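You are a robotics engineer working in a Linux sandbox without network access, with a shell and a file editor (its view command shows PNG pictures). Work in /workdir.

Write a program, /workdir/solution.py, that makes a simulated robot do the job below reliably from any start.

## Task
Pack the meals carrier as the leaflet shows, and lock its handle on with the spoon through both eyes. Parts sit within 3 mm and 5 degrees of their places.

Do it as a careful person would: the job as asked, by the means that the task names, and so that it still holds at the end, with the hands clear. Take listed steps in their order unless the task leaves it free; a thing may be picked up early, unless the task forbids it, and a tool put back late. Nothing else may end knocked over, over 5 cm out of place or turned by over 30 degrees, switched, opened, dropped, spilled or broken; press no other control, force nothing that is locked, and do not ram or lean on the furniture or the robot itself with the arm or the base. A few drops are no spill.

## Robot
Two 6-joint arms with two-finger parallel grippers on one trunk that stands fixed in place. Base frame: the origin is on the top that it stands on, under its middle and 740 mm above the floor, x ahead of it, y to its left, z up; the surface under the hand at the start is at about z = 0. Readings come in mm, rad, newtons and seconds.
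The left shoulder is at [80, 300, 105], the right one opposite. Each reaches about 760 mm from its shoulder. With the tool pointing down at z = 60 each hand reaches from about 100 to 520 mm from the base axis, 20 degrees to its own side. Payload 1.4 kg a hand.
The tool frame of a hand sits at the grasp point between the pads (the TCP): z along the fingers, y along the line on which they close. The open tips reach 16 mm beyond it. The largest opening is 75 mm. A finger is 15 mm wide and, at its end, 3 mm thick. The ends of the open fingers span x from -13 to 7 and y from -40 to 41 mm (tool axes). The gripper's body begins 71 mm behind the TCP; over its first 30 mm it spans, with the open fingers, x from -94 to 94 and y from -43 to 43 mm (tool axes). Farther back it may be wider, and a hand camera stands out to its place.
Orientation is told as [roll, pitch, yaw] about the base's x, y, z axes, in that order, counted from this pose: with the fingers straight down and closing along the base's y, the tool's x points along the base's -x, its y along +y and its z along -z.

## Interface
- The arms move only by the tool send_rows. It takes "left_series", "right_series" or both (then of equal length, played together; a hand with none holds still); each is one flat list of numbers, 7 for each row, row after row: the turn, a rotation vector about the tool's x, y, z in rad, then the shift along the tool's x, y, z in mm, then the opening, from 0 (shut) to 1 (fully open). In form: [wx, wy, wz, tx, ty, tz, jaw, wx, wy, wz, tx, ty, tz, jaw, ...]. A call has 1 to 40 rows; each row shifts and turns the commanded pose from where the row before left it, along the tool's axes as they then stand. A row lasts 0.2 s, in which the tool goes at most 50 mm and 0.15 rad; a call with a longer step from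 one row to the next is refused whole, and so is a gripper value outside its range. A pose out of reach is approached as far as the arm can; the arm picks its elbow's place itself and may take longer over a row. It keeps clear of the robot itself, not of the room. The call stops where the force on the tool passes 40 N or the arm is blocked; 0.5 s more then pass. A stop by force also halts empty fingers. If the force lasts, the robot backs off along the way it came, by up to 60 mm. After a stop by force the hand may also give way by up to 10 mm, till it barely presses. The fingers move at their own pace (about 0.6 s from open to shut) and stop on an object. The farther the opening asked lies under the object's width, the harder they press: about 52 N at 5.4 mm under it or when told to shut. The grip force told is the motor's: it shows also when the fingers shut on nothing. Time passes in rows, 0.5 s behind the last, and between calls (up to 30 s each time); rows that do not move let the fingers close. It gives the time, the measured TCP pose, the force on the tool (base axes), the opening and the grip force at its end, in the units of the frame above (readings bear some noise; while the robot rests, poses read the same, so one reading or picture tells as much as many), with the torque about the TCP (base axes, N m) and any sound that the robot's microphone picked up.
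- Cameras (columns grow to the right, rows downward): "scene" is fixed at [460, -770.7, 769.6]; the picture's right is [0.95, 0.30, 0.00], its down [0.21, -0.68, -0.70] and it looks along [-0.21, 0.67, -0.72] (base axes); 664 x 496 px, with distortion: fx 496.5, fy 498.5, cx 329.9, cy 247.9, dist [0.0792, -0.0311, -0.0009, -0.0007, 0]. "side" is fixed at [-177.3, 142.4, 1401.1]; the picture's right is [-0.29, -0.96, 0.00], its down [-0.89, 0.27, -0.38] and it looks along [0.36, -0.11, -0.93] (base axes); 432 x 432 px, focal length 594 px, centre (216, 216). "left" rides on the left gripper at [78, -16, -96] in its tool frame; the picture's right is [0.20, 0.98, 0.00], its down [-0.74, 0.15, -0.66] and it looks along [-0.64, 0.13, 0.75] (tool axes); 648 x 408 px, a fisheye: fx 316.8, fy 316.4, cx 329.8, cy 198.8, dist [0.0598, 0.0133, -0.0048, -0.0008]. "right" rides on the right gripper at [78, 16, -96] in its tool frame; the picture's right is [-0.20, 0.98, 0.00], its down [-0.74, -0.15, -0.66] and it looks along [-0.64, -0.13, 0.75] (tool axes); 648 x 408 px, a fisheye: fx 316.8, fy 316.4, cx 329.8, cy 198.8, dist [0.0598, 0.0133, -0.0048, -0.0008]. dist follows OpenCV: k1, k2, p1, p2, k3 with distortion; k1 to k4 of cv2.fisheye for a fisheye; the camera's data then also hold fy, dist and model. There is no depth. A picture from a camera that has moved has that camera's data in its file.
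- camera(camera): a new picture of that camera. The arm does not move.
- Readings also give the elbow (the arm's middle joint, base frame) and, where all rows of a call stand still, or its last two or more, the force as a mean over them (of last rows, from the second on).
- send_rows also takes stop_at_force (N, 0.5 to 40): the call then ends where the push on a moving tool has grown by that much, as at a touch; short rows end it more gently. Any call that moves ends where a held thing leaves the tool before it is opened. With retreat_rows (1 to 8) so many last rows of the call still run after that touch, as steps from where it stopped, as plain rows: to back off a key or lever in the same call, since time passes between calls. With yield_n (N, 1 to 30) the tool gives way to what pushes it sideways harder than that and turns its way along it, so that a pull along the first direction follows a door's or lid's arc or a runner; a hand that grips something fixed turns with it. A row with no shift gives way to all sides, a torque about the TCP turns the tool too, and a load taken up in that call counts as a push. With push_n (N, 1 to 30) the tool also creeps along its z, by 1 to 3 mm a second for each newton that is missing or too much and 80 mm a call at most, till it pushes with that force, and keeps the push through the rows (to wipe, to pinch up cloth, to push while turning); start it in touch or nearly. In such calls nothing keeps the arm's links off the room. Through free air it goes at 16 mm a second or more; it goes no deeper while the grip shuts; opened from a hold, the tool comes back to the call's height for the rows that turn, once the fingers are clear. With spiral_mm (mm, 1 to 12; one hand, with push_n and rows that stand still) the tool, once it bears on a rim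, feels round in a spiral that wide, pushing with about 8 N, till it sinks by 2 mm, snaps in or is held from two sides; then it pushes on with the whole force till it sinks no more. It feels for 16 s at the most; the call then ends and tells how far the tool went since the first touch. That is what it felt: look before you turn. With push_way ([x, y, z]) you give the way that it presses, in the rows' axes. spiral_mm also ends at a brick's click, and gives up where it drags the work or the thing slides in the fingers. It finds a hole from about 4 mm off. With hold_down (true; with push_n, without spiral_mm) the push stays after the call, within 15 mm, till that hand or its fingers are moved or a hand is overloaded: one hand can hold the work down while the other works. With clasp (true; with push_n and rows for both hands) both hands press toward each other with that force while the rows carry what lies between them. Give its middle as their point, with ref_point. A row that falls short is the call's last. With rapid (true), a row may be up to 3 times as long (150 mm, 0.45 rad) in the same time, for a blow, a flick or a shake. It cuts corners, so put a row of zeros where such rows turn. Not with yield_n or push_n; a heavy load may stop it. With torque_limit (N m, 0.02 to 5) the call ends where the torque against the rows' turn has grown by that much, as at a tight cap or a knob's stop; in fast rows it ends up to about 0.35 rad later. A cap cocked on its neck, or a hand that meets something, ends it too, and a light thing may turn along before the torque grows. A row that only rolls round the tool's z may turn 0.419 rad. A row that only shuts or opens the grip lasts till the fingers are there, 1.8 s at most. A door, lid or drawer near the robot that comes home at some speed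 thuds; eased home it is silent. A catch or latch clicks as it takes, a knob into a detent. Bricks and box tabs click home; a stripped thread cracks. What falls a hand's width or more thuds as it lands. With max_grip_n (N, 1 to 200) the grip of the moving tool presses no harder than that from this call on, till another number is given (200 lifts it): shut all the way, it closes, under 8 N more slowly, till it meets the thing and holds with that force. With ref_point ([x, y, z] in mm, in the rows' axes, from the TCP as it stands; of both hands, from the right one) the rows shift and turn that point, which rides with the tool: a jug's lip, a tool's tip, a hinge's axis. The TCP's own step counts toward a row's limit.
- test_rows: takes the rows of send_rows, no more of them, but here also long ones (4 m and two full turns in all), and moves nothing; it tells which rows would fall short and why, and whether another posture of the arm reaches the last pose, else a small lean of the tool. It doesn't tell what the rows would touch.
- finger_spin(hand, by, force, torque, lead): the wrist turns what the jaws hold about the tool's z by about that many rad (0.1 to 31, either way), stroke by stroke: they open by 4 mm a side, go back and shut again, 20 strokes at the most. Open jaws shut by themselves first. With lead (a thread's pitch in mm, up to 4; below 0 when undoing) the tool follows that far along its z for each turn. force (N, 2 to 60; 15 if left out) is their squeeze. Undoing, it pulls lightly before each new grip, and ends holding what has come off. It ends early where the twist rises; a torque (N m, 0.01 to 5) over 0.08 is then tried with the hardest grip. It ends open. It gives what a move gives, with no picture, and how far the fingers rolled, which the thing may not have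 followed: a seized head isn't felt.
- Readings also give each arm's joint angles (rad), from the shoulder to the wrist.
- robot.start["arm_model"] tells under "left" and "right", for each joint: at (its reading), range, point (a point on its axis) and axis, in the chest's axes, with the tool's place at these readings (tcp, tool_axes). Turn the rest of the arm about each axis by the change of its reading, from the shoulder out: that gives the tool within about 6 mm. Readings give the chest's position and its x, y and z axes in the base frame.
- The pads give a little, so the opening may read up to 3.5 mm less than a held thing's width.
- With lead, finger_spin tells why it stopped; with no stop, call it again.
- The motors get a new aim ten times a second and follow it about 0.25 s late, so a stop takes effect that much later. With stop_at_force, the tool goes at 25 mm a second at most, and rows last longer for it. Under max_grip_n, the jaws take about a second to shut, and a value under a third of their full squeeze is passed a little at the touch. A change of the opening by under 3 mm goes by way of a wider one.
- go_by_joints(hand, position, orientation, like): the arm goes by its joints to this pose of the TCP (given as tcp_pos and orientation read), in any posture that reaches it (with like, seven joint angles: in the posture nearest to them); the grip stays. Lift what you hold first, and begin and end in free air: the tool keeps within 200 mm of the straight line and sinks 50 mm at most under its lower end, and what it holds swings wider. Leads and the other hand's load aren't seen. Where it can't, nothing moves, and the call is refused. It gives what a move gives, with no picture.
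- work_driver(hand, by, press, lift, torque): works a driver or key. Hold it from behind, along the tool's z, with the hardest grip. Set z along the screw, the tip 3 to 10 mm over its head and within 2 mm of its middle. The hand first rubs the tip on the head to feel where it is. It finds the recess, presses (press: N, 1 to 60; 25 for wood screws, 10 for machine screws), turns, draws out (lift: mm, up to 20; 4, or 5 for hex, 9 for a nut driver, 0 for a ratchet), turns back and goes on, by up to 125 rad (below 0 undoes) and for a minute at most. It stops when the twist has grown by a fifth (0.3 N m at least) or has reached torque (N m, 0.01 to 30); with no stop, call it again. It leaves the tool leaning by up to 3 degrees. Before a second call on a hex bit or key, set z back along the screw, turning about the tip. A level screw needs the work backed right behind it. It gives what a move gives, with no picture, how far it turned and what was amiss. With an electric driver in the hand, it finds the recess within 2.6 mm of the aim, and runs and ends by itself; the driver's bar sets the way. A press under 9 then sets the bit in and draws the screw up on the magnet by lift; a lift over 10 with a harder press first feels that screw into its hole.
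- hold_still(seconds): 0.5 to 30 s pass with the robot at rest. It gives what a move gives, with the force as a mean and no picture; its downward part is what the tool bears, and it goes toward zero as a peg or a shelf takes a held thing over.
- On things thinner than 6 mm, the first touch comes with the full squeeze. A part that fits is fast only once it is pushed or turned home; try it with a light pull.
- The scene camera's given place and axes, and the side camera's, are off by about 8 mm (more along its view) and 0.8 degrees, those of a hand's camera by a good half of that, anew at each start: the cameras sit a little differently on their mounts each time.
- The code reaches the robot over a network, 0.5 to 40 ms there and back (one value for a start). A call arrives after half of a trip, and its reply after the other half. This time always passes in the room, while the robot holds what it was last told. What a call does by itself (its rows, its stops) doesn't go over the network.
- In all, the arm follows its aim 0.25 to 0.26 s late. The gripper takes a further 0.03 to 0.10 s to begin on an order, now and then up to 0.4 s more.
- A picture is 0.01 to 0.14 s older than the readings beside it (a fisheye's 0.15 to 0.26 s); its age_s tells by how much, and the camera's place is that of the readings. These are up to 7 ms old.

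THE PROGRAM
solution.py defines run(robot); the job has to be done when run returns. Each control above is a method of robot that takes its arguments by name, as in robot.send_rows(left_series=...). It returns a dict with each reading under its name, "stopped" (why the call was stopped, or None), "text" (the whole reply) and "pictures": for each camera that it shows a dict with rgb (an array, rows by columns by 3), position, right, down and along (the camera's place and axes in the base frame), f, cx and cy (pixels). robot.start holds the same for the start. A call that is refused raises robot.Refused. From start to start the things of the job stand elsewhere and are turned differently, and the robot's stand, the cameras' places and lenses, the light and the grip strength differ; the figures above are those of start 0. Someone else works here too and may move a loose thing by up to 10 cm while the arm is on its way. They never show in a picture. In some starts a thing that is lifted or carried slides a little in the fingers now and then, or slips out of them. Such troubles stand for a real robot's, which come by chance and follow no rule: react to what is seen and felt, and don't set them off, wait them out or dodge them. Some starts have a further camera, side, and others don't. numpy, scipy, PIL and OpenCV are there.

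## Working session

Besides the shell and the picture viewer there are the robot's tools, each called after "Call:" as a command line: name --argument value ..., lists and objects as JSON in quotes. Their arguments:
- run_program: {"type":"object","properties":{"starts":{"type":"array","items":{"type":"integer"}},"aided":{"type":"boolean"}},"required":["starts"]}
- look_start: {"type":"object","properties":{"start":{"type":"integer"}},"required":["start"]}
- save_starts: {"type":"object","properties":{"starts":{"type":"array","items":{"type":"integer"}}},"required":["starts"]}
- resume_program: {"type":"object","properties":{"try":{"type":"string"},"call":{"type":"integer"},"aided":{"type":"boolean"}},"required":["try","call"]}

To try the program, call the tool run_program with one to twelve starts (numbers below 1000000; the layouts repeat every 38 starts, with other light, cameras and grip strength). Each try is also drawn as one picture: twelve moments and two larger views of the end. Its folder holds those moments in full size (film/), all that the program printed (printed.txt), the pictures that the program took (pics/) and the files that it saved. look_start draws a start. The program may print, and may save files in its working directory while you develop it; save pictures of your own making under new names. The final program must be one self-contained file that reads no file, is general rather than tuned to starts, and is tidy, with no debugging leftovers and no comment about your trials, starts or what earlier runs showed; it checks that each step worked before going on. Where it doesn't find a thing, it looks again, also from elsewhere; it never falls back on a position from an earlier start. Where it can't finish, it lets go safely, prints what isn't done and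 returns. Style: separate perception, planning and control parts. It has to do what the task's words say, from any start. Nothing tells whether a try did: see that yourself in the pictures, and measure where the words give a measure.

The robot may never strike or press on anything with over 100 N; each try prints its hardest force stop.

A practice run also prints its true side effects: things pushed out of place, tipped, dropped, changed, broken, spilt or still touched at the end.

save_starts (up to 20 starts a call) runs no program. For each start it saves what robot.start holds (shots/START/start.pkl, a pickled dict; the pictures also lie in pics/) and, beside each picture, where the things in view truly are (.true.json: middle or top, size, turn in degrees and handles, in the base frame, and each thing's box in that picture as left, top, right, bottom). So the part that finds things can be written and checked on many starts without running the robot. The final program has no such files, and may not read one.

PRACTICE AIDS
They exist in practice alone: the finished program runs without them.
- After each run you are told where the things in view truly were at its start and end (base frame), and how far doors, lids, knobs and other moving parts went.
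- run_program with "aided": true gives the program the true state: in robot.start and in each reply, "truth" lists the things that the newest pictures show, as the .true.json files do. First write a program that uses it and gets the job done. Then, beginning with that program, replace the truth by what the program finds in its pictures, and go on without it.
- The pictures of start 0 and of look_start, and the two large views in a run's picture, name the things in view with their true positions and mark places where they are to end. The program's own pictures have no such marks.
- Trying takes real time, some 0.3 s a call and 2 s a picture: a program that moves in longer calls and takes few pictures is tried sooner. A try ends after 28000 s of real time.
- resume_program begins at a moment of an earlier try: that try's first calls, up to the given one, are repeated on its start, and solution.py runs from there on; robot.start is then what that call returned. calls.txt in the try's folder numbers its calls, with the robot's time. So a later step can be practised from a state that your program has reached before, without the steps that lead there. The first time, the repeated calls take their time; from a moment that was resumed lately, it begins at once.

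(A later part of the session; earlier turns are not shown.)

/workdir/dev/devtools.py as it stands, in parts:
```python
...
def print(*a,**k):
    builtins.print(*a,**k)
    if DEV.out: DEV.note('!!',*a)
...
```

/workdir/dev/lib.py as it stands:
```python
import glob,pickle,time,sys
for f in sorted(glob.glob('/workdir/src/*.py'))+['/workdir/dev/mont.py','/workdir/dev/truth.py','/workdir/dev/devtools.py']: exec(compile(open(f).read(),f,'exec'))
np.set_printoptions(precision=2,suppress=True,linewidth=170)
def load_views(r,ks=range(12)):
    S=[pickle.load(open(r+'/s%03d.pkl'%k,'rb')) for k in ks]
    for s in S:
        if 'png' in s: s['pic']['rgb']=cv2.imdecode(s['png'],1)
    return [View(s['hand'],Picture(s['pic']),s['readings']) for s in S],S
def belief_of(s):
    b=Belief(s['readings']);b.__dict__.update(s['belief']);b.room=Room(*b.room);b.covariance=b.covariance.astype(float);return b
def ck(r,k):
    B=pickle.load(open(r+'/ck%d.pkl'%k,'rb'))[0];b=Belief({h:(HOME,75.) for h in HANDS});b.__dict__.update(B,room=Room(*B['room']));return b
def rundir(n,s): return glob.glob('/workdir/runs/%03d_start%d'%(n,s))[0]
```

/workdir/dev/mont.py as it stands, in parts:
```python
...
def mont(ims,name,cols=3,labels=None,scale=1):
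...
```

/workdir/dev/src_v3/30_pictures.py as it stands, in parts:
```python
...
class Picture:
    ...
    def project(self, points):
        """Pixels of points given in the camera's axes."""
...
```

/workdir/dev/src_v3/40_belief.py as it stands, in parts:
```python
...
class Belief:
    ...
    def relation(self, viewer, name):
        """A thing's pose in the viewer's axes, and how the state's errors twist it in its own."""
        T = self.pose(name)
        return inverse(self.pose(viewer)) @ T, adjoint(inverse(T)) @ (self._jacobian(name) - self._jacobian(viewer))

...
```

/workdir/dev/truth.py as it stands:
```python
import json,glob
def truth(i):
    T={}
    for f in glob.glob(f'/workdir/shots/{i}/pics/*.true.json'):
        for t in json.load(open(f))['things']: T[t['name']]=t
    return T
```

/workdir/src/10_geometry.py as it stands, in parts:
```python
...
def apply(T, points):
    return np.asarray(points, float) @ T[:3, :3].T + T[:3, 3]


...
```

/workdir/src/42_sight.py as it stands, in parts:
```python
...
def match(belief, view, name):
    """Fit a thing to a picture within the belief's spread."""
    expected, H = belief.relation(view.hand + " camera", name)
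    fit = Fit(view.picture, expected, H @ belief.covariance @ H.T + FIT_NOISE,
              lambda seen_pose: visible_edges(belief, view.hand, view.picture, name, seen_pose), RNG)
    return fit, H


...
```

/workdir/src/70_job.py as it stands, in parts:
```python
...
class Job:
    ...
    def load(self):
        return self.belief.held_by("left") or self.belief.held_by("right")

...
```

```bash
cd /workdir && for r in runs/01[0-6]_start{9,37,44}; do [ -d $r ] && echo $r $(grep -c go_by_joints $r/calls.txt) $(wc -l < $r/calls.txt); done; tail -n 28 runs/016_start44/solution.py | cut -c1-220; cat runs/016_start44/printed.txt | head -30; grep -B1 go_by runs/019_start41/calls.txt
```

```text
runs/010_start9 1 278
runs/011_start37 1 220
runs/012_start37 1 171
runs/013_start37 1 117
runs/015_start44 2 1405
runs/016_start44 50 194


def _run(robot):
    c=Crew(robot);b=c.belief;h='right';arm=c.arms[h]
    for x in HANDS: c.arms[x].follow(Space(b,x).way_up(),rest=0)
    for x in HANDS: c.go_home(x)
    for n,k in TRUE.items(): b.put(n,true_pose(DEV.truth[k]),on_table(1))
    b.open_room()
    q0=[s[-1] for s in pickle.load(open('/workdir/runs/015_start44/log.pkl','rb'))[1] if 896<s[0]<898][0]
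    T0=tool_pose(h,q0);way=unit(np.array([.28,.96,0]));R={}
    def gbj(T):
        q=solve_joints(h,T);a=Rotation.from_matrix(T[:3,:3]@FINGERS_DOWN).as_euler('xyz')
        r=robot.go_by_joints(hand=h,position=T[:3,3].tolist(),orientation=a.tolist(),like=np.insert(q,2,0).tolist());arm._take(r);arm.command=T;arm.aim=q;return r
    def rows(Ts,**o):
        s=[]
        for T in Ts:
            d=inverse(arm.command)@T;u,m=Rotation.from_matrix(d[:3,:3]).as_rotvec().round(4),d[:3,3].round(1);arm.command=arm.command@pose(rot(u),m);s+=[*u.tolist(),*m.tolist(),1]
        r=robot.send_rows(right_series=s,**o);arm._take(r);arm.aim=solve_joints(h,T);return r
    M=dict(r4=(4,lambda T:rows([T,T])),g4=(4,gbj),r10=(10,lambda T:rows([T,T])),r2=(2,lambda T:rows([T,T])),roll=(4,lambda T:rows([T@pose(rot_z(.025)),T,T])),saf=(4,lambda T:rows([T],stop_at_force=30)),rapid=(4,lambda T:
    for k,(d,f) in M.items():
        c.travel(h,q0);E=[];t=DEV.t
        try:
            for i in range(1,min(24,120//d)+1):
                T=pose(p=way*d*i)@T0;r=f(T);arm.posture=arm.aim;E.append((arm.aim,b.joints[h],r[h+'_force'],r[h+'_wrist_torque']))
        except Exception as e: print(k,repr(e))
        R[k]=E
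        if len(E)>4: e=np.array([a-q for a,q,_,_ in E])[2:]*1e3;print(k,'lag',e.mean(0).round(1),'sd',e.std(0).round(1),'dt %.1f'%((DEV.t-t)/len(E)))
    pickle.dump(R,open('R.pkl','wb'))
r4 lag [ 0.7  3.3 -5.6 -4.2  0.6  1.9] sd [1.9 1.2 1.9 1.4 1.4 1.8] dt 0.9
g4 lag [ 1.8  3.5 -6.  -3.4  3.1  4.8] sd [1.3 1.2 1.8 1.3 1.1 1.6] dt 0.7
r10 lag [ 0.6  2.  -5.8 -3.2  2.3  1.4] sd [1.8 1.2 1.7 1.3 1.3 1.7] dt 0.9
r2 lag [ 0.2  2.5 -4.2 -3.8  0.7  2.3] sd [1.5 1.1 1.7 0.9 1.1 1.3] dt 0.9
roll lag [ 1.3  0.6 -2.5 -2.6  0.6 -4.1] sd [2.1 1.3 1.7 1.4 2.2 2.5] dt 1.1
saf lag [ 0.9  2.1 -4.6 -4.1  2.   2.6] sd [1.3 1.3 1.8 1.5 1.1 1.3] dt 0.7
rapid lag [ 0.2  1.5 -4.2 -4.9  0.8  2.4] sd [1.2 1.1 1.6 1.1 1.2 1.5] dt 0.9
g1 lag [ 2.7  2.8 -3.3 -4.3  3.5  5.5] sd [2.7 2.2 2.9 1.2 2.3 2.6] dt 0.7
END t=181 real 132 cpu 1 pics 0 calls 194
3 6.2 s send_rows
4 6.9 s go_by_joints
--
6 9.3 s send_rows
7 10.1 s go_by_joints
```

```bash
cd /workdir && for s in 41 42 43 44 47; do t=$(grep -m1 "ERRAND spoon" runs/019_start$s/trace.txt | awk '{print $1}'); echo "--- $s"; dev/tr 19 $s $t | grep -v "== ck\|ERRAND\|SEATED handle" | cut -c1-75 | tr '\n' ';' | sed 's/gate //g'; echo; done
```

```text
--- 41
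 908 [1. 0.3 0.4] 1; 912 right grip 26.9; 919 cost 0.5; 937 [ 1.2 -1.2 -1.8] 14; 941 [-0.1 1.2 0.2] 22; 960 [-0.4 -2.1 -3.4] 23; 965 [ 0.4 0.6 -1.7] 9; 970 [-0.7 1.1 0.1] 10; 977 held [-18.8 0.9 179.4 | 0.5 -0.3 y180.0]; 998 SEATED spoon 0.26 [-19.2 0.0 177.7 | 0.6 0.4 y-179.9] true [ 17.8 -0.6;1008 !! The carrier is packed and locked.;1008 !! END t=1008 real 3055 cpu 287 pics 147 calls 649;
--- 42
1012 [ 0.4 0.7 -0. ] 9;1015 right grip 27.4;1023 cost 0.0;1041 [ 0.3 -0.5 -0.2] 5;1059 [ 1. -0.8 -2.8] 16;1064 [-0.4 -0.5 2. ] 12;1069 [-0.4 -1.4 -1.7] 11;1074 [ 0.3 -0.4 -1.3] 5;1080 held [-18.3 -0.5 178.4 | 0.3 0.5 y179.3];1101 SEATED spoon 0.32 [-18.2 0.5 178.2 | 0.2 0.2 y-179.7] true [-18. 0.8 2;1109 !! The carrier is packed and locked.;1109 !! END t=1109 real 3199 cpu 297 pics 160 calls 728;
--- 43
1204 [ 0.7 -0.5 -1.1] 2;1208 right grip 27.3;1216 cost 0.1;1232 [ 1. 0. -2.5] 9;1239 [-1.6 0.1 -3.6] 14;1243 [-0. 1.8 -3.2] 13;1248 [ 0.1 0.5 -2.3] 7;1253 [ 1. 0.1 -2.2] 9;1258 [0.1 0.6 0.8] 3;1276 [-0.2 -0. -0.8] 11;1283 held [-17.9 -0.9 181.0 | -0.2 0.3 y-179.7];1304 SEATED spoon 2.08 [-19.3 -3.3 178.3 | 2.8 4.6 y179.8] true [-17.7 -0.7;1304 !! Setback: the spoon does not sit right;1322 SEATED spoon 0.58 [-18.4 -1.6 177.4 | 0.7 0.6 y-179.8] true [-17.7 -0.;1326 !! The carrier is packed and locked.;1326 !! END t=1326 real 3749 cpu 338 pics 192 calls 846;
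--- 44
 836 [ 0.5 0.1 -0. ] 2; 840 right grip 26.9; 848 cost 0.1; 866 [0.8 1.1 1.3] 6; 872 [ 0.4 -1.7 1.8] 5; 876 [0.2 1.6 0.8] 8; 880 BLOCKED; 884 [-2.1 1.6 -2.9] 24; 888 [0.7 1.7 0.8] 8; 910 [ 0.8 -1.5 1.7] 18; 915 [ 0.1 -0.7 2.6] 17; 920 [ 0.4 -1. 2.1] 19; 925 [-0.1 -0.3 2.3] 11; 930 [ 0. -0.2 2.3] 21; 935 [-0.8 0.7 -2.8] 24; 935 !! Setback: the right hand does not come into line; 949 cost 0.1; 970 [-0.4 -0.6 -1.8] 12; 974 [-4. -1.3 -3.9] 17; 980 [-0. 0.5 1.8] 10; 984 [0.5 2.3 1.1] 12; 988 [ 0.8 -0.7 -2.1] 14; 993 [ 0.3 0.3 -0.7] 4;1010 [ 1. 0.3 -2.2] 20;1015 [-0.1 0.6 -1.5] 13;1020 [ 0. 0.5 -1.8] 13;1024 [1.6 0.7 2.3] 15;1029 [1.4 1.4 2.2] 24;1034 [1.1 0.6 2.7] 12;1034 !! Setback: the right hand does not come into line;1048 cost 0.1;1066 [ 0.3 1.1 -2.8] 36;1070 [ 0.1 -0.2 0.2] 21;1088 [ 0.1 1.6 -1.8] 39;1092 [-1.2 0.8 -1.9] 26;1097 [ 5.2 -2.8 1.5] 240;1103 [-3.7 2.1 1.7] 134;1109 [-0.6 -0.8 -2.3] 11;1113 [-0.8 -0.2 -1.6] 26;1120 held [-19.3 1.3 178.6 | -0.1 -1.8 y-179.7];1142 SEATED spoon 6.89 [0.3 -7.4 185.3 | -2.2 -8.0 y177.2] true [ 18.9 -1.1;1142 !! Setback: the spoon does not sit right;1162 SEATED spoon 3.10 [-18.3 4.5 179.2 | 0.5 -7.9 y-179.8] true [ 18.9 -1.;1184 [-0.6 0.1 -0.4] 15;1187 right grip 26.9;1203 cost 0.1;1215 [-0.4 1.2 0.6] 5;1235 [ 0.4 -1.7 -1.9] 14;1240 [-0.4 -1.2 -1.5] 7;1244 [-0.3 0.6 -1.7] 9;1248 [-0.2 -0.3 -1.2] 5;1255 held [-20.2 1.1 179.7 | 0.1 -0.5 y-179.7];1276 SEATED spoon 1.21 [-20.3 3.2 181.0 | 1.4 -0.6 y179.9] true [ 19.9 -0.9;1276 !! Setback: the spoon does not sit right;1294 SEATED spoon 0.66 [-20.1 1.7 179.1 | 0.0 -1.2 y-179.8] true [ 19.9 -0.;1298 !! The carrier is packed and locked.;1298 !! END t=1298 real 3776 cpu 290 pics 212 calls 888;
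--- 47
 988 [ 0.9 0.5 -0.8] 4; 991 right grip 27.2; 999 cost 0.1;1015 [-0.6 -0.3 -1.8] 7;1020 [-0.7 0. 1.1] 10;1037 [-0.6 0.2 -2.3] 15;1042 [ 0.4 0.6 -1.7] 9;1046 [-0.9 0. -2. ] 9;1050 [-0.5 -0.9 0.9] 6;1057 held [17.3 -3.7 174.5 | -1.2 13.0 y-3.0];1057 !! Setback: the spoon has not gone home;1073 cost 0.0;1091 [ 0.5 -4.1 -0.5] 31;1096 [ 1.5 -0.1 -1. ] 9;1099 BLOCKED;1104 [2.9 0.3 0. ] 7;1124 [ 0.7 -1.5 -1.3] 12;1128 [ 0.5 -1.2 -1.6] 10;1136 [ 0. -0. -1.7] 8;1140 [-0.3 -0.9 -0.1] 3;1147 held [19.2 0.6 180.4 | -0.2 -0.2 y-0.2];1167 SEATED spoon 0.67 [17.0 -0.2 177.7 | -0.4 1.3 y0.4] true [-18.4 -0.1 2;1176 !! The carrier is packed and locked.;1176 !! END t=1176 real 3467 cpu 307 pics 174 calls 786;
```

```bash
cd /workdir && t=$(grep -m1 "ERRAND spoon" runs/019_start46/trace.txt | awk '{print $1}'); dev/tr 19 46 $((t+25)) $((t+125)) 2 | grep -v " frame " | cut -c1-100
```

```text
1054 step r 14 S [-0. -0. 1.] miss [ 0.7 -0.1 -0.2] turn 6
1055 step r 14 S [-0. -0. 1.] miss [-0.4 -0.5 1. ] turn 7
1056 step r 14 S [-0. -0. 1.] miss [-1.2 0.8 0.7] turn 4
1057 step r 14 S [-0. -0. 1.] miss [-0.9 -1.3 -0.7] turn 4
1058 step r 14 S [-0. -0. 1.] miss [ 0.2 0. -1.5] turn 5
1059 step r 14 S [-0. -0. 1.] miss [ 0.4 -0.3 1. ] turn 4
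1059 #151 r spoon n61 sup 0.79 z1.6 d 2.9/2.7 W[406.4 -348.4 79.0 | -2.4 0.8 y-101.3] 
1059 cost 0.0
1071 #152 r spoon n62 sup 0.85 z1.1 d 0.9/0.6 [-189.9 1.5 177.5 | 1.1 -0.5 y-179.8] 
1071 #153 l spoon n53 sup 0.99 z1.5 d 3.1/0.4 [-189.5 1.6 177.3 | 1.1 -0.6 y-179.8] 
1073 step r 14 S [0.2 0.4 0.9] miss [2.1 0. 0.1] turn 7
1074 step r 14 S [0.5 0.8 0. ] miss [ 0.1 1.1 -0.2] turn 3
1075 step r 7 S [0.5 0.9 0. ] miss [ 0.7 -1.1 1. ] turn 3
1076 step r 7 S [0.5 0.9 0. ] miss [-1.7 1.7 1. ] turn 5
1076 #154 r spoon n58 sup 0.74 z0.3 d 0.2/0.1 [-169.0 -0.6 178.3 | 0.2 -0.3 y180.0] 
1076 #155 l spoon n60 sup 0.94 z1.7 d 1.7/0.2 [-169.0 -0.4 178.2 | 0.2 -0.3 y180.0] 
1076 gate [-0.8 -0.3 -1.2] 5
1078 step r 14 P [-0.4 -0.9 0. ] miss [-1.2 0.8 -0.3] turn 4
1080 step r 7 S [ 0.5 0.9 -0. ] miss [-0.5 -0.5 -0.9] turn 6
1081 step r 7 S [ 0.5 0.9 -0. ] miss [-0.7 0.9 2.1] turn 5
1081 #156 r spoon n60 sup 0.80 z0.8 d 0.4/0.4 [-168.9 -0.8 177.6 | 0.6 -0.2 y180.0] 
1081 #157 l spoon n61 sup 0.94 z0.7 d 0.6/0.1 [-168.9 -0.8 177.6 | 0.6 -0.2 y180.0] 
1081 gate [-0.4 -1. -3.3] 11
1083 step r 14 P [-0.5 -0.8 0.1] miss [-3.3 1.8 -0.2] turn 8
1084 step r 7 S [ 0.5 0.9 -0. ] miss [-2.3 -1.6 -1.6] turn 4
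1085 step r 7 S [ 0.5 0.9 -0. ] miss [-0.8 -0.1 -0.1] turn 3
1085 #158 r spoon n61 sup 0.78 z0.4 d 0.2/0.2 [-167.7 0.1 179.7 | 0.1 0.0 y179.9] 
1085 #159 l spoon n61 sup 0.92 z0.9 d 0.9/0.2 [-167.8 0.1 179.6 | 0.1 -0.0 y179.9] 
1085 gate [ 0.1 -0.2 -0.3] 2
1088 step r 7 P [0.5 0.8 0. ] miss [-0.4 -0. -0.3] turn 3
1089 step r 7 P [0.5 0.8 0. ] miss [-0.7 -0.3 0.4] turn 4
1090 step r 7 P [0.5 0.8 0. ] miss [-1.1 0.3 0.6] turn 4
1098 step r 14 S [ 0.5 0.9 -0. ] miss [-0.5 2.1 0.3] turn 5
1099 step r 14 S [ 0.5 0.9 -0. ] miss [-0.2 -1.1 -0.4] turn 1
1100 step r 14 S [ 0.5 0.9 -0. ] miss [0.2 0.4 0. ] turn 3
1102 step r 14 S [ 0.5 0.9 -0. ] miss [-0. -0.9 0.3] turn 6
1103 step r 14 S [ 0.5 0.9 -0. ] miss [-0.7 -0.1 -1.1] turn 4
1104 step r 14 S [ 0.5 0.9 -0. ] miss [-0.6 0.4 -0.5] turn 5
1105 step r 7 S [0.5 0.9 0. ] miss [-0.4 -1.1 -1.5] turn 4
1106 step r 7 S [0.5 0.9 0. ] miss [-0.6 2. -0.2] turn 6
1106 #160 r spoon n42 sup 0.76 z2.4 d 1.5/1.4 [-53.1 2.7 177.3 | -0.6 -0.5 y-179.1] 
1106 #161 l spoon n66 sup 0.69 z4.6 d 7.8/1.2 [-53.1 2.5 177.2 | -0.3 0.3 y-179.1] 
1106 gate [-1. 0.2 2.3] 19
1109 step r 14 P [-0.4 -0.9 -0.1] miss [-0.2 -1.9 -2.2] turn 9
1110 step r 7 S [ 0.5 0.9 -0. ] miss [-0.3 0.5 -1.2] turn 5
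1111 step r 7 S [ 0.5 0.9 -0. ] miss [-0.4 -0.1 -1.6] turn 6
1111 #162 r spoon n42 sup 0.66 z2.8 d 0.8/1.3 [-51.3 0.4 179.4 | -0.5 -0.8 y179.5] 
1111 #163 l spoon n65 sup 0.61 z4.1 d 2.7/1.3 [-51.4 -0.0 179.3 | -0.0 -0.2 y179.6] 
1111 gate [ 0.3 -0. 1.6] 11
1114 step r 14 P [-0.5 -0.9 0. ] miss [-1.3 -3.2 -1.7] turn 4
1115 step r 7 S [ 0.5 0.9 -0. ] miss [-0. -0.5 -1.2] turn 4
1116 step r 7 S [ 0.5 0.9 -0. ] miss [ 1.2 -0. -1.1] turn 6
1116 #164 r spoon n46 sup 0.65 z1.6 d 0.5/0.8 [-51.7 1.5 180.3 | -0.6 -0.6 y179.7] 
1116 #165 l spoon n65 sup 0.63 z2.8 d 0.7/0.8 [-51.7 1.2 180.3 | -0.2 -0.2 y179.8] 
1116 gate [-0.3 0.3 1.8] 10
1118 step r 14 P [-0.6 -0.8 -0. ] miss [-1.3 -1.9 -2.5] turn 13
1120 step r 7 S [ 0.5 0.9 -0. ] miss [-0.3 -1.1 -1.9] turn 12
1121 step r 7 S [ 0.5 0.9 -0. ] miss [-2.1 -1.4 -0.9] turn 3
1121 #166 r spoon n44 sup 0.68 z1.8 d 0.5/0.8 [-49.5 -0.5 179.5 | -0.1 -0.5 y179.7] 
1121 #167 l spoon n64 sup 0.60 z2.5 d 1.7/0.7 [-49.5 -0.6 179.5 | 0.2 -0.5 y179.7] 
1121 gate [ 2.3 -0.1 0.8] 9
1123 step r 7 P [0.5 0.8 0. ] miss [1.2 2.3 0.1] turn 7
1124 step r 7 P [0.5 0.8 0. ] miss [3.4 7.8 3.1] turn 25
1124 BLOCKED
1126 step r 14 P [-0.5 -0.9 0. ] miss [-0.7 -2.9 0.4] turn 4
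1127 step r 14 P [-0.5 -0.9 0. ] miss [ 0.6 -1. 0.2] turn 4
1128 step r 7 S [ 0.5 0.9 -0. ] miss [0.6 0.5 1.5] turn 8
1129 step r 7 S [ 0.5 0.9 -0. ] miss [-0.1 0.7 1.1] turn 4
1129 #168 r spoon n44 sup 0.65 z1.2 d 0.2/0.4 [-50.3 1.2 180.6 | 0.1 0.0 y179.8] 
1129 #169 l spoon n64 sup 0.66 z2.8 d 2.7/0.7 [-50.3 1.2 180.6 | -0.2 0.3 y179.8] 
1129 gate [-1.7 0.8 -0.7] 11
1131 step r 7 P [ 0.5 0.8 -0. ] miss [0.9 2.1 1.3] turn 6
1132 step r 7 P [ 0.5 0.8 -0. ] miss [3.9 7.6 2.1] turn 19
1132 BLOCKED
1133 step r 14 P [-0.5 -0.9 -0. ] miss [0. 0.3 0.6] turn 3
1135 step r 14 P [-0.5 -0.9 -0. ] miss [-0.3 0.8 -0. ] turn 7
1136 step r 7 S [ 0.5 0.9 -0. ] miss [2.1 2.7 1.4] turn 6
1137 step r 7 S [ 0.5 0.9 -0. ] miss [0. 1.3 0.8] turn 5
1137 #170 r spoon n44 sup 0.66 z1.3 d 0.6/0.9 [-51.5 0.7 179.8 | 0.1 0.8 y179.8] 
1137 #171 l spoon n66 sup 0.67 z2.3 d 2.1/0.4 [-51.4 0.7 179.7 | -0.1 1.0 y179.8] 
1137 gate [-2. 0.8 -1.2] 22
1139 step r 7 P [0.6 0.8 0. ] miss [1.2 2.6 2.5] turn 16
1140 step r 7 P [0.6 0.8 0. ] miss [4.1 7.8 5.3] turn 30
1140 BLOCKED
1140 !! Setback: the right hand does not come into line
1140 == ck11 call 753
1143 step r 14 S [-0.5 -0.8 -0. ] miss [-0.6 -3.3 1.7] turn 5
1144 step r 14 S [-0.5 -0.8 -0. ] miss [-0.2 -0.6 -0.3] turn 9
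1145 step r 14 S [-0.5 -0.8 -0. ] miss [ 0.5 0.4 -0.1] turn 10
1147 step r 14 S [-0.5 -0.8 -0. ] miss [-0.3 -0.9 -0.2] turn 3
1148 step r 14 S [-0.5 -0.8 -0. ] miss [ 0.1 0.4 -0.1] turn 4
1149 step r 14 S [-0.5 -0.8 -0. ] miss [-0. 1.6 0.4] turn 8
1150 step r 14 S [-0.5 -0.8 -0. ] miss [0.2 1.6 1.2] turn 4
1151 step r 14 S [-0.5 -0.8 -0. ] miss [0.4 2.7 1.8] turn 3
1152 step r 14 S [-0.5 -0.8 0. ] miss [-0.5 0.9 2.4] turn 5
```

```bash
cd /workdir && export OMP_NUM_THREADS=1 OPENBLAS_NUM_THREADS=1 && cat >> dev/lib.py <<'E'
def crop(r,k,name='frame',pt=(0,0,205),half=(100,70),z=4,over=False):
    (v,),(s,)=load_views(r,[k]);b=belief_of(s);c=v.picture.project(apply(b.relation(v.hand+' camera',name)[0],pt))
    if over: return cv2.resize(cv2.getRectSubPix(cv2.imread(r+'/v%03d.jpg'%k)[...,::-1].copy(),(4*half[0],4*half[1]),tuple(2*c+.5)),None,fx=z/2,fy=z/2)
    return cv2.resize(cv2.getRectSubPix(v.picture.rgb,(2*half[0],2*half[1]),tuple(np.rint(c))),None,fx=z,fy=z,interpolation=cv2.INTER_CUBIC)
E
cat > dev/t.py <<'E'
exec(open('/workdir/dev/lib.py').read())
r=rundir(19,46)
mont([crop(r,k,over=o) for k in (168,169) for o in (0,1)],'a.png',2)
E
python dev/t.py
```

```text
(no output)
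```

View /workdir/dev/a.png

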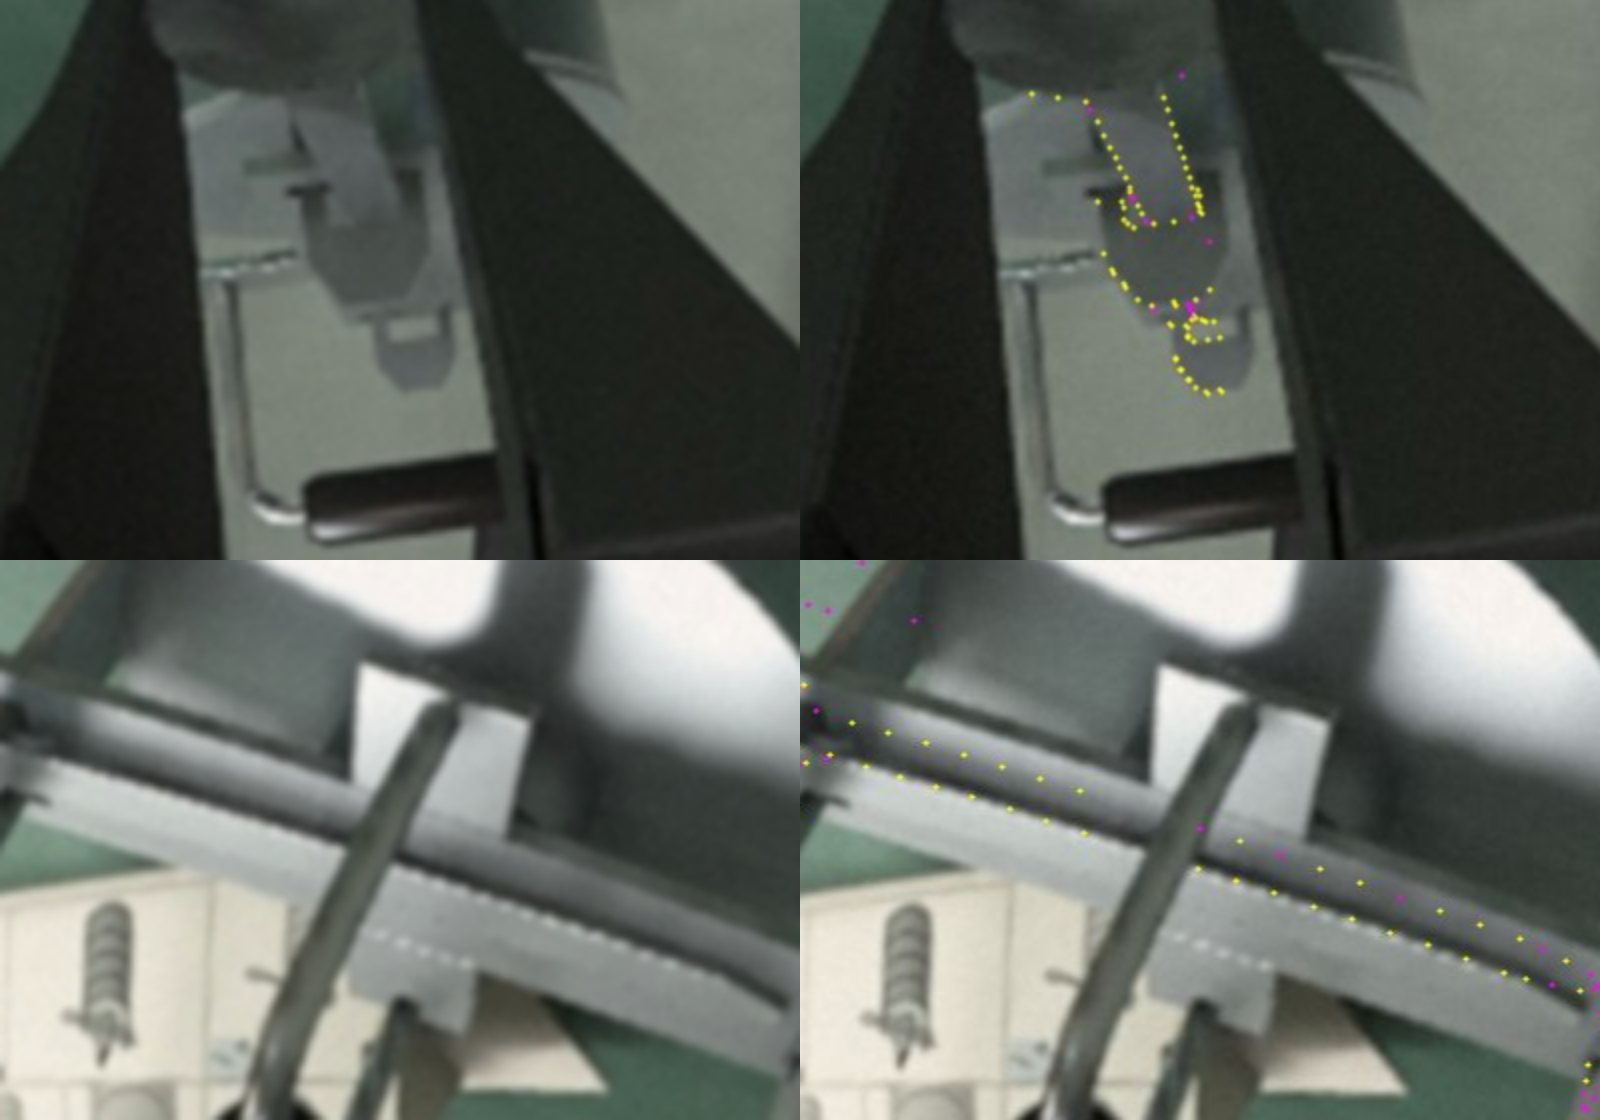

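```bash
cd /workdir && export OMP_NUM_THREADS=1 OPENBLAS_NUM_THREADS=1 && dev/tr 19 43 1228 1258 2 | grep -v " frame \| r spoon" | cut -c1-90; cat > dev/t.py <<'E'
exec(open('/workdir/dev/lib.py').read())
log,steps,fits,gates=pickle.load(open(rundir(19,43)+'/log.pkl','rb'))
L={l[0]:l for l in log};p=None
np.set_printoptions(precision=1)
for s in steps:
    if 1228<s[0]<1255:
        l=L[s[0]]
        if p is not None: print(round(s[0]),'dq',1e3*(s[-1]-p),'aim-q',1e3*(l[2]-s[-1]),'meas-q',1e3*(l[3]-s[-1]))
        p=s[-1]
print(p.round(2).tolist())
E
python dev/t.py
```

```text
1229 step r 14 S [0.7 0.6 0.2] miss [ 1. -0.4 0.7] turn 7
1230 step r 14 S [ 0.7 0.7 -0. ] miss [-1.6 -0.4 1.1] turn 5
1231 step r 7 S [ 0.7 0.7 -0. ] miss [-1. -0.4 1.5] turn 8
1232 step r 7 S [ 0.7 0.7 -0. ] miss [-0.5 -0.4 1.7] turn 6
1232 #173 l spoon n37 sup 0.96 z0.9 d 0.5/0.4 [-167.2 -0.8 178.1 | 0.5 0.3 y179.8] 
1232 gate [ 1. 0. -2.5] 9
1235 step r 14 P [-0.7 -0.7 0.1] miss [-0.7 0.4 -2.1] turn 9
1236 step r 14 P [-0.7 -0.7 0.1] miss [-0.8 0.4 -1.5] turn 5
1238 step r 7 S [ 0.7 0.7 -0. ] miss [-1.3 0.5 -0.7] turn 4
1239 step r 7 S [ 0.7 0.7 -0. ] miss [-0. 0. 2.9] turn 8
1239 #175 l spoon n37 sup 0.98 z2.5 d 1.8/0.3 [-169.9 -0.2 177.1 | 0.6 0.4 y179.8] 
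1239 gate [-1.6 0.1 -3.6] 14
1241 step r 14 P [-0.7 -0.7 0.1] miss [ 0.5 0. -1.8] turn 6
1242 step r 7 S [ 0.7 0.7 -0.1] miss [-0.2 0.5 -1. ] turn 4
1243 step r 7 S [ 0.7 0.7 -0.1] miss [ 0.8 -0.5 2.2] turn 9
1243 #177 l spoon n37 sup 0.96 z1.0 d 0.4/0.3 [-168.2 0.3 177.5 | 0.5 0.3 y-179.7] 
1243 gate [-0. 1.8 -3.2] 13
1245 step r 14 P [-0.6 -0.7 0.1] miss [ 0.6 0.2 -3.3] turn 13
1246 step r 14 P [-0.6 -0.7 0.1] miss [ 0.6 0.4 -2.8] turn 11
1247 step r 7 S [ 0.7 0.7 -0. ] miss [-0.6 0.1 -1.2] turn 5
1248 step r 7 S [ 0.7 0.7 -0. ] miss [-0.2 -0.1 2.4] turn 5
1248 #179 l spoon n37 sup 0.99 z1.0 d 0.3/0.4 [-168.0 -0.1 178.0 | 0.3 0.2 y-179.7] 
1248 gate [ 0.1 0.5 -2.3] 7
1251 step r 14 P [-0.7 -0.7 0.1] miss [ 0.3 0.6 -3.9] turn 12
1252 step r 7 S [ 0.7 0.7 -0.1] miss [-0.5 0.7 -0.5] turn 7
1253 step r 7 S [ 0.7 0.7 -0.1] miss [-0.5 -0.7 1.9] turn 9
1253 #181 l spoon n38 sup 0.95 z1.1 d 0.7/0.5 [-167.7 -0.1 178.2 | 0.5 0.1 y-179.9] 
1253 gate [ 1. 0.1 -2.2] 9
1255 step r 14 P [-0.7 -0.7 0.1] miss [ 0.4 1.4 -2.7] turn 10
1256 step r 14 P [-0.7 -0.7 0.1] miss [ 0.1 -0.1 -0.5] turn 4
1257 step r 7 S [ 0.7 0.7 -0. ] miss [-0.1 0.6 -1.1] turn 4
1258 step r 7 S [ 0.7 0.7 -0. ] miss [-0.1 0.3 -1.7] turn 6
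1258 #183 l spoon n37 sup 0.98 z1.5 d 0.8/0.7 [-168.1 0.4 180.2 | -0.1 -0.1 y-180.0] 
1258 gate [0.1 0.6 0.8] 3
1230 dq [-10.8   4.6  -0.3  -7.3  -5.8  -9.8] aim-q [-14.5   5.  -10.6  -7.3  -8.8 -19.2] meas-q [-11.7   4.    1.1  -4.2  -4.8 -12.4]
1231 dq [-35.5  16.8  -1.8 -24.7 -18.9 -31.6] aim-q [ -9.3   3.2 -11.1  -5.5  -6.8 -13.6] meas-q [-7.1  6.1 -2.4  0.5 -3.1 -7.7]
1232 dq [-31.8  16.8  -2.7 -23.2 -17.3 -28.1] aim-q [ -6.4   0.7  -6.4  -5.8  -5.7 -10.5] meas-q [-4.1  2.3  0.2 -0.4 -1.9 -5.4]
1235 dq [ 32.3 -21.6   4.1  22.8  18.   26.7] aim-q [-0.4 -7.7 -1.8  1.7  1.8 -2. ] meas-q [-7.4 -4.2  2.8 -5.3 -4.4 -6.8]
1236 dq [ 36.7 -16.5   3.   24.4  20.1  30.5] aim-q [-0.4 -7.7 -5.6  1.8  2.  -2. ] meas-q [-8.6 -3.8 -0.8 -2.2 -5.3 -7.1]
1238 dq [-35.8  16.8  -1.6 -25.  -19.2 -32. ] aim-q [-4.8 -0.1 -7.7 -5.5 -4.8 -8.4] meas-q [-5.7 -2.6  1.8 -3.5 -1.  -3.8]
1239 dq [-32.   17.7  -2.6 -23.7 -17.6 -28.5] aim-q [ -2.5   0.9 -10.9  -4.3  -4.5  -6.9] meas-q [6.9 2.2 2.5 1.5 6.  8.3]
1241 dq [ 54.  -42.3   9.6  37.   28.8  43.4] aim-q [-0.9 -7.6 -3.5  2.5 -0.1 -3.8] meas-q [ 6.4 -1.7  1.1 -0.6  4.4  2.5]
1242 dq [-35.1  18.7  -1.6 -24.7 -19.4 -31.1] aim-q [ -5.3  -0.  -11.9  -4.9  -6.9 -10.2] meas-q [ 1.7 -3.5  0.7 -0.5  1.8  2.9]
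1243 dq [-31.   19.4  -2.6 -23.1 -17.6 -27.6] aim-q [ -5.9   1.4 -12.2  -4.7  -7.7 -11.3] meas-q [ 0.  -1.1  2.4  0.6 -1.8 -5.4]
1245 dq [ 33.2 -21.1   3.   23.5  19.8  29.7] aim-q [-1.6 -5.7 -7.9  2.3 -0.2 -2.8] meas-q [-6.  -7.7  0.5 -3.5 -7.9 -6.2]
1246 dq [ 37.7 -16.5   1.9  25.1  22.   33.6] aim-q [-1.6 -5.7 -6.1  2.5 -0.1 -2.8] meas-q [-10.4  -9.9  -1.   -1.9 -11.4 -10.8]
1247 dq [-35.5  17.   -1.6 -25.  -19.4 -31.4] aim-q [ -6.    1.9 -10.1  -4.9  -6.8  -9.2] meas-q [-12.6  -4.3  -0.2  -3.5 -10.2 -11.5]
1248 dq [-31.7  17.9  -2.5 -23.6 -17.9 -28. ] aim-q [ -0.9   3.5 -13.1  -3.6  -2.9  -4.6] meas-q [-6.4 -1.5  4.1 -2.6 -6.4 -4.6]
1251 dq [ 66.2 -38.2   4.8  47.4  36.2  62. ] aim-q [ 6.  -3.4 -9.   4.9  6.6  3.7] meas-q [ 8.4 -6.7  0.4 -0.5  8.   4.4]
1252 dq [-35.5  18.5  -1.5 -25.  -19.5 -31.4] aim-q [  1.6   4.2 -14.3  -2.4  -0.2  -2.7] meas-q [11.9  0.1  0.8  2.  13.7 11.2]
1253 dq [-31.5  19.4  -2.5 -23.5 -17.5 -27.7] aim-q [ -3.1   4.1 -15.1  -3.3  -5.8  -7.2] meas-q [-8.9  4.1 -3.   0.9 -7.4 -9.7]
1255 dq [ 34.7 -19.5   2.3  24.3  20.5  29.1] aim-q [ 4.8 -5.1 -5.4  3.7  4.   3.1] meas-q [-0.7 -8.   1.2  0.5 -1.5 -0.3]
[1.34, -0.7, 2.0, 1.26, 1.87, 0.48]
```

```bash
cd /workdir && export OMP_NUM_THREADS=1 OPENBLAS_NUM_THREADS=1 && cat > dev/t.py <<'E'
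import re,glob,pickle,numpy as np
np.set_printoptions(precision=2,suppress=True)
P={}
for f in sorted(glob.glob('/workdir/runs/019_*/log.pkl')):
    log,steps,fits,gates=pickle.load(open(f,'rb'))
    for i in range(3,len(steps)-1):
        s=steps[i];k='spoon' if s[2]=='spoon' else 'other' if s[2] else 'empty'
        lat=lambda s:s[3][2:] if k=='spoon' else s[3][:2]
        if (abs(s[4][2])<.3)!=(k=='spoon'): continue
        n=0
        while n<5 and steps[i-n-1][4]@s[4]>.8 and steps[i-n-1][1]==s[1]: n+=1
        P.setdefault((k,int(s[6]),s[7],min(n,3)),[]).append((lat(s),lat(steps[i-1]),[s[3]@s[4]]*len(lat(s))))
for k in sorted(P):
    v=np.array(P[k])
    if len(v)>12: print(k,len(v),'mean',v[:,0].mean(0),'rms %.2f'%np.sqrt((v[:,0]**2).mean()),'slope on prev %.2f'%((v[:,0]*v[:,1]).sum()/(v[:,1]**2).sum()),'along %.1f sd %.1f'%(np.median(v[:,2]),v[:,2].std()))
G={}
for f in sorted(glob.glob('/workdir/runs/019_*/trace.txt')):
    prev=None
    for l in open(f):
        if 'ERRAND' in l: k='spoon' if 'spoon' in l else 'other'
        m=re.match(r' *(\d+) +gate \[(.*)\]',l)
        if m:
            g=np.array(m[2].split(),float);t=int(m[1])
            if prev and t-prev[0]<=6: G.setdefault(k,[]).append((g,prev[1]))
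            prev=t,g
for k,v in G.items(): v=np.array(v);print(k,len(v),'rms',np.sqrt((v[:,0]**2).mean(0)),'slope',(v[:,0]*v[:,1]).sum(0)/(v[:,1]**2).sum(0))
E
python dev/t.py
```

```text
('empty', 7, True, 0) 100 mean [ 0.05 -0.  ] rms 0.79 slope on prev 0.09 along 0.2 sd 1.5
('empty', 7, True, 1) 100 mean [-0.21  0.04] rms 0.63 slope on prev -0.19 along -0.2 sd 1.1
('empty', 7, True, 2) 84 mean [-0.06 -0.09] rms 0.50 slope on prev 0.02 along -0.1 sd 0.9
('empty', 7, True, 3) 183 mean [0. 0.] rms 0.58 slope on prev -0.15 along 0.1 sd 0.7
('empty', 14, False, 0) 15 mean [-0.26 -0.37] rms 0.80 slope on prev -0.27 along 0.5 sd 1.7
('empty', 14, True, 0) 135 mean [ 0.14 -0.  ] rms 0.79 slope on prev -0.15 along -0.0 sd 1.3
('empty', 14, True, 1) 88 mean [0.24 0.05] rms 0.67 slope on prev 0.01 along 0.0 sd 0.9
('empty', 14, True, 2) 100 mean [0.14 0.02] rms 0.65 slope on prev 0.13 along 0.1 sd 1.0
('empty', 14, True, 3) 485 mean [-0.02  0.04] rms 0.63 slope on prev -0.00 along 0.0 sd 0.9
('other', 7, False, 2) 51 mean [-0.14 -0.24] rms 0.72 slope on prev -0.29 along 0.5 sd 0.9
('other', 7, False, 3) 150 mean [-0.34 -0.15] rms 0.91 slope on prev 0.39 along 1.5 sd 1.2
('other', 7, True, 0) 70 mean [-0.1   0.02] rms 0.73 slope on prev 0.45 along -0.1 sd 1.5
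('other', 7, True, 1) 105 mean [ 0.03 -0.02] rms 0.60 slope on prev 0.05 along 0.4 sd 1.1
('other', 7, True, 2) 35 mean [-0.03 -0.08] rms 0.56 slope on prev 0.12 along -0.0 sd 1.2
('other', 7, True, 3) 90 mean [0.04 0.03] rms 0.62 slope on prev -0.18 along 0.0 sd 0.8
('other', 14, False, 0) 56 mean [-0.08  0.14] rms 0.73 slope on prev -0.02 along -0.5 sd 2.1
('other', 14, False, 1) 16 mean [-0.17  0.  ] rms 0.66 slope on prev 0.28 along -0.3 sd 1.5
('other', 14, True, 0) 217 mean [-0.05 -0.09] rms 0.89 slope on prev -0.11 along 0.2 sd 1.7
('other', 14, True, 1) 123 mean [-0.01 -0.08] rms 0.76 slope on prev -0.27 along -0.4 sd 1.2
('other', 14, True, 2) 123 mean [ 0.01 -0.01] rms 0.70 slope on prev -0.04 along -0.1 sd 1.0
('other', 14, True, 3) 350 mean [0.01 0.02] rms 0.69 slope on prev -0.13 along -0.0 sd 0.9
('spoon', 7, False, 2) 30 mean [0.4] rms 1.03 slope on prev 0.40 along 0.3 sd 1.9
('spoon', 7, False, 3) 76 mean [0.11] rms 1.22 slope on prev 0.68 along 0.1 sd 2.6
('spoon', 7, True, 0) 103 mean [-0.15] rms 1.36 slope on prev 0.36 along -0.0 sd 1.1
('spoon', 7, True, 1) 120 mean [0.06] rms 1.35 slope on prev 0.48 along 0.0 sd 1.3
('spoon', 7, True, 2) 21 mean [0.3] rms 0.86 slope on prev 0.09 along 0.1 sd 0.9
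('spoon', 7, True, 3) 38 mean [-0.9] rms 3.66 slope on prev 1.00 along 0.0 sd 1.1
('spoon', 14, False, 0) 101 mean [-0.87] rms 1.58 slope on prev -0.02 along 0.3 sd 1.5
('spoon', 14, False, 1) 32 mean [-0.89] rms 1.70 slope on prev 0.60 along 0.0 sd 1.2
('spoon', 14, True, 0) 34 mean [0.02] rms 1.35 slope on prev 0.20 along 0.5 sd 1.7
('spoon', 14, True, 1) 19 mean [-0.35] rms 1.01 slope on prev 0.10 along 0.7 sd 1.4
('spoon', 14, True, 3) 192 mean [-0.22] rms 1.96 slope on prev 0.94 along -0.1 sd 1.3
other 59 rms [0.66 0.72 1.03] slope [-0.01  0.22  0.02]
spoon 86 rms [2.   2.16 4.52] slope [-0.03 -0.12  0.65]
```

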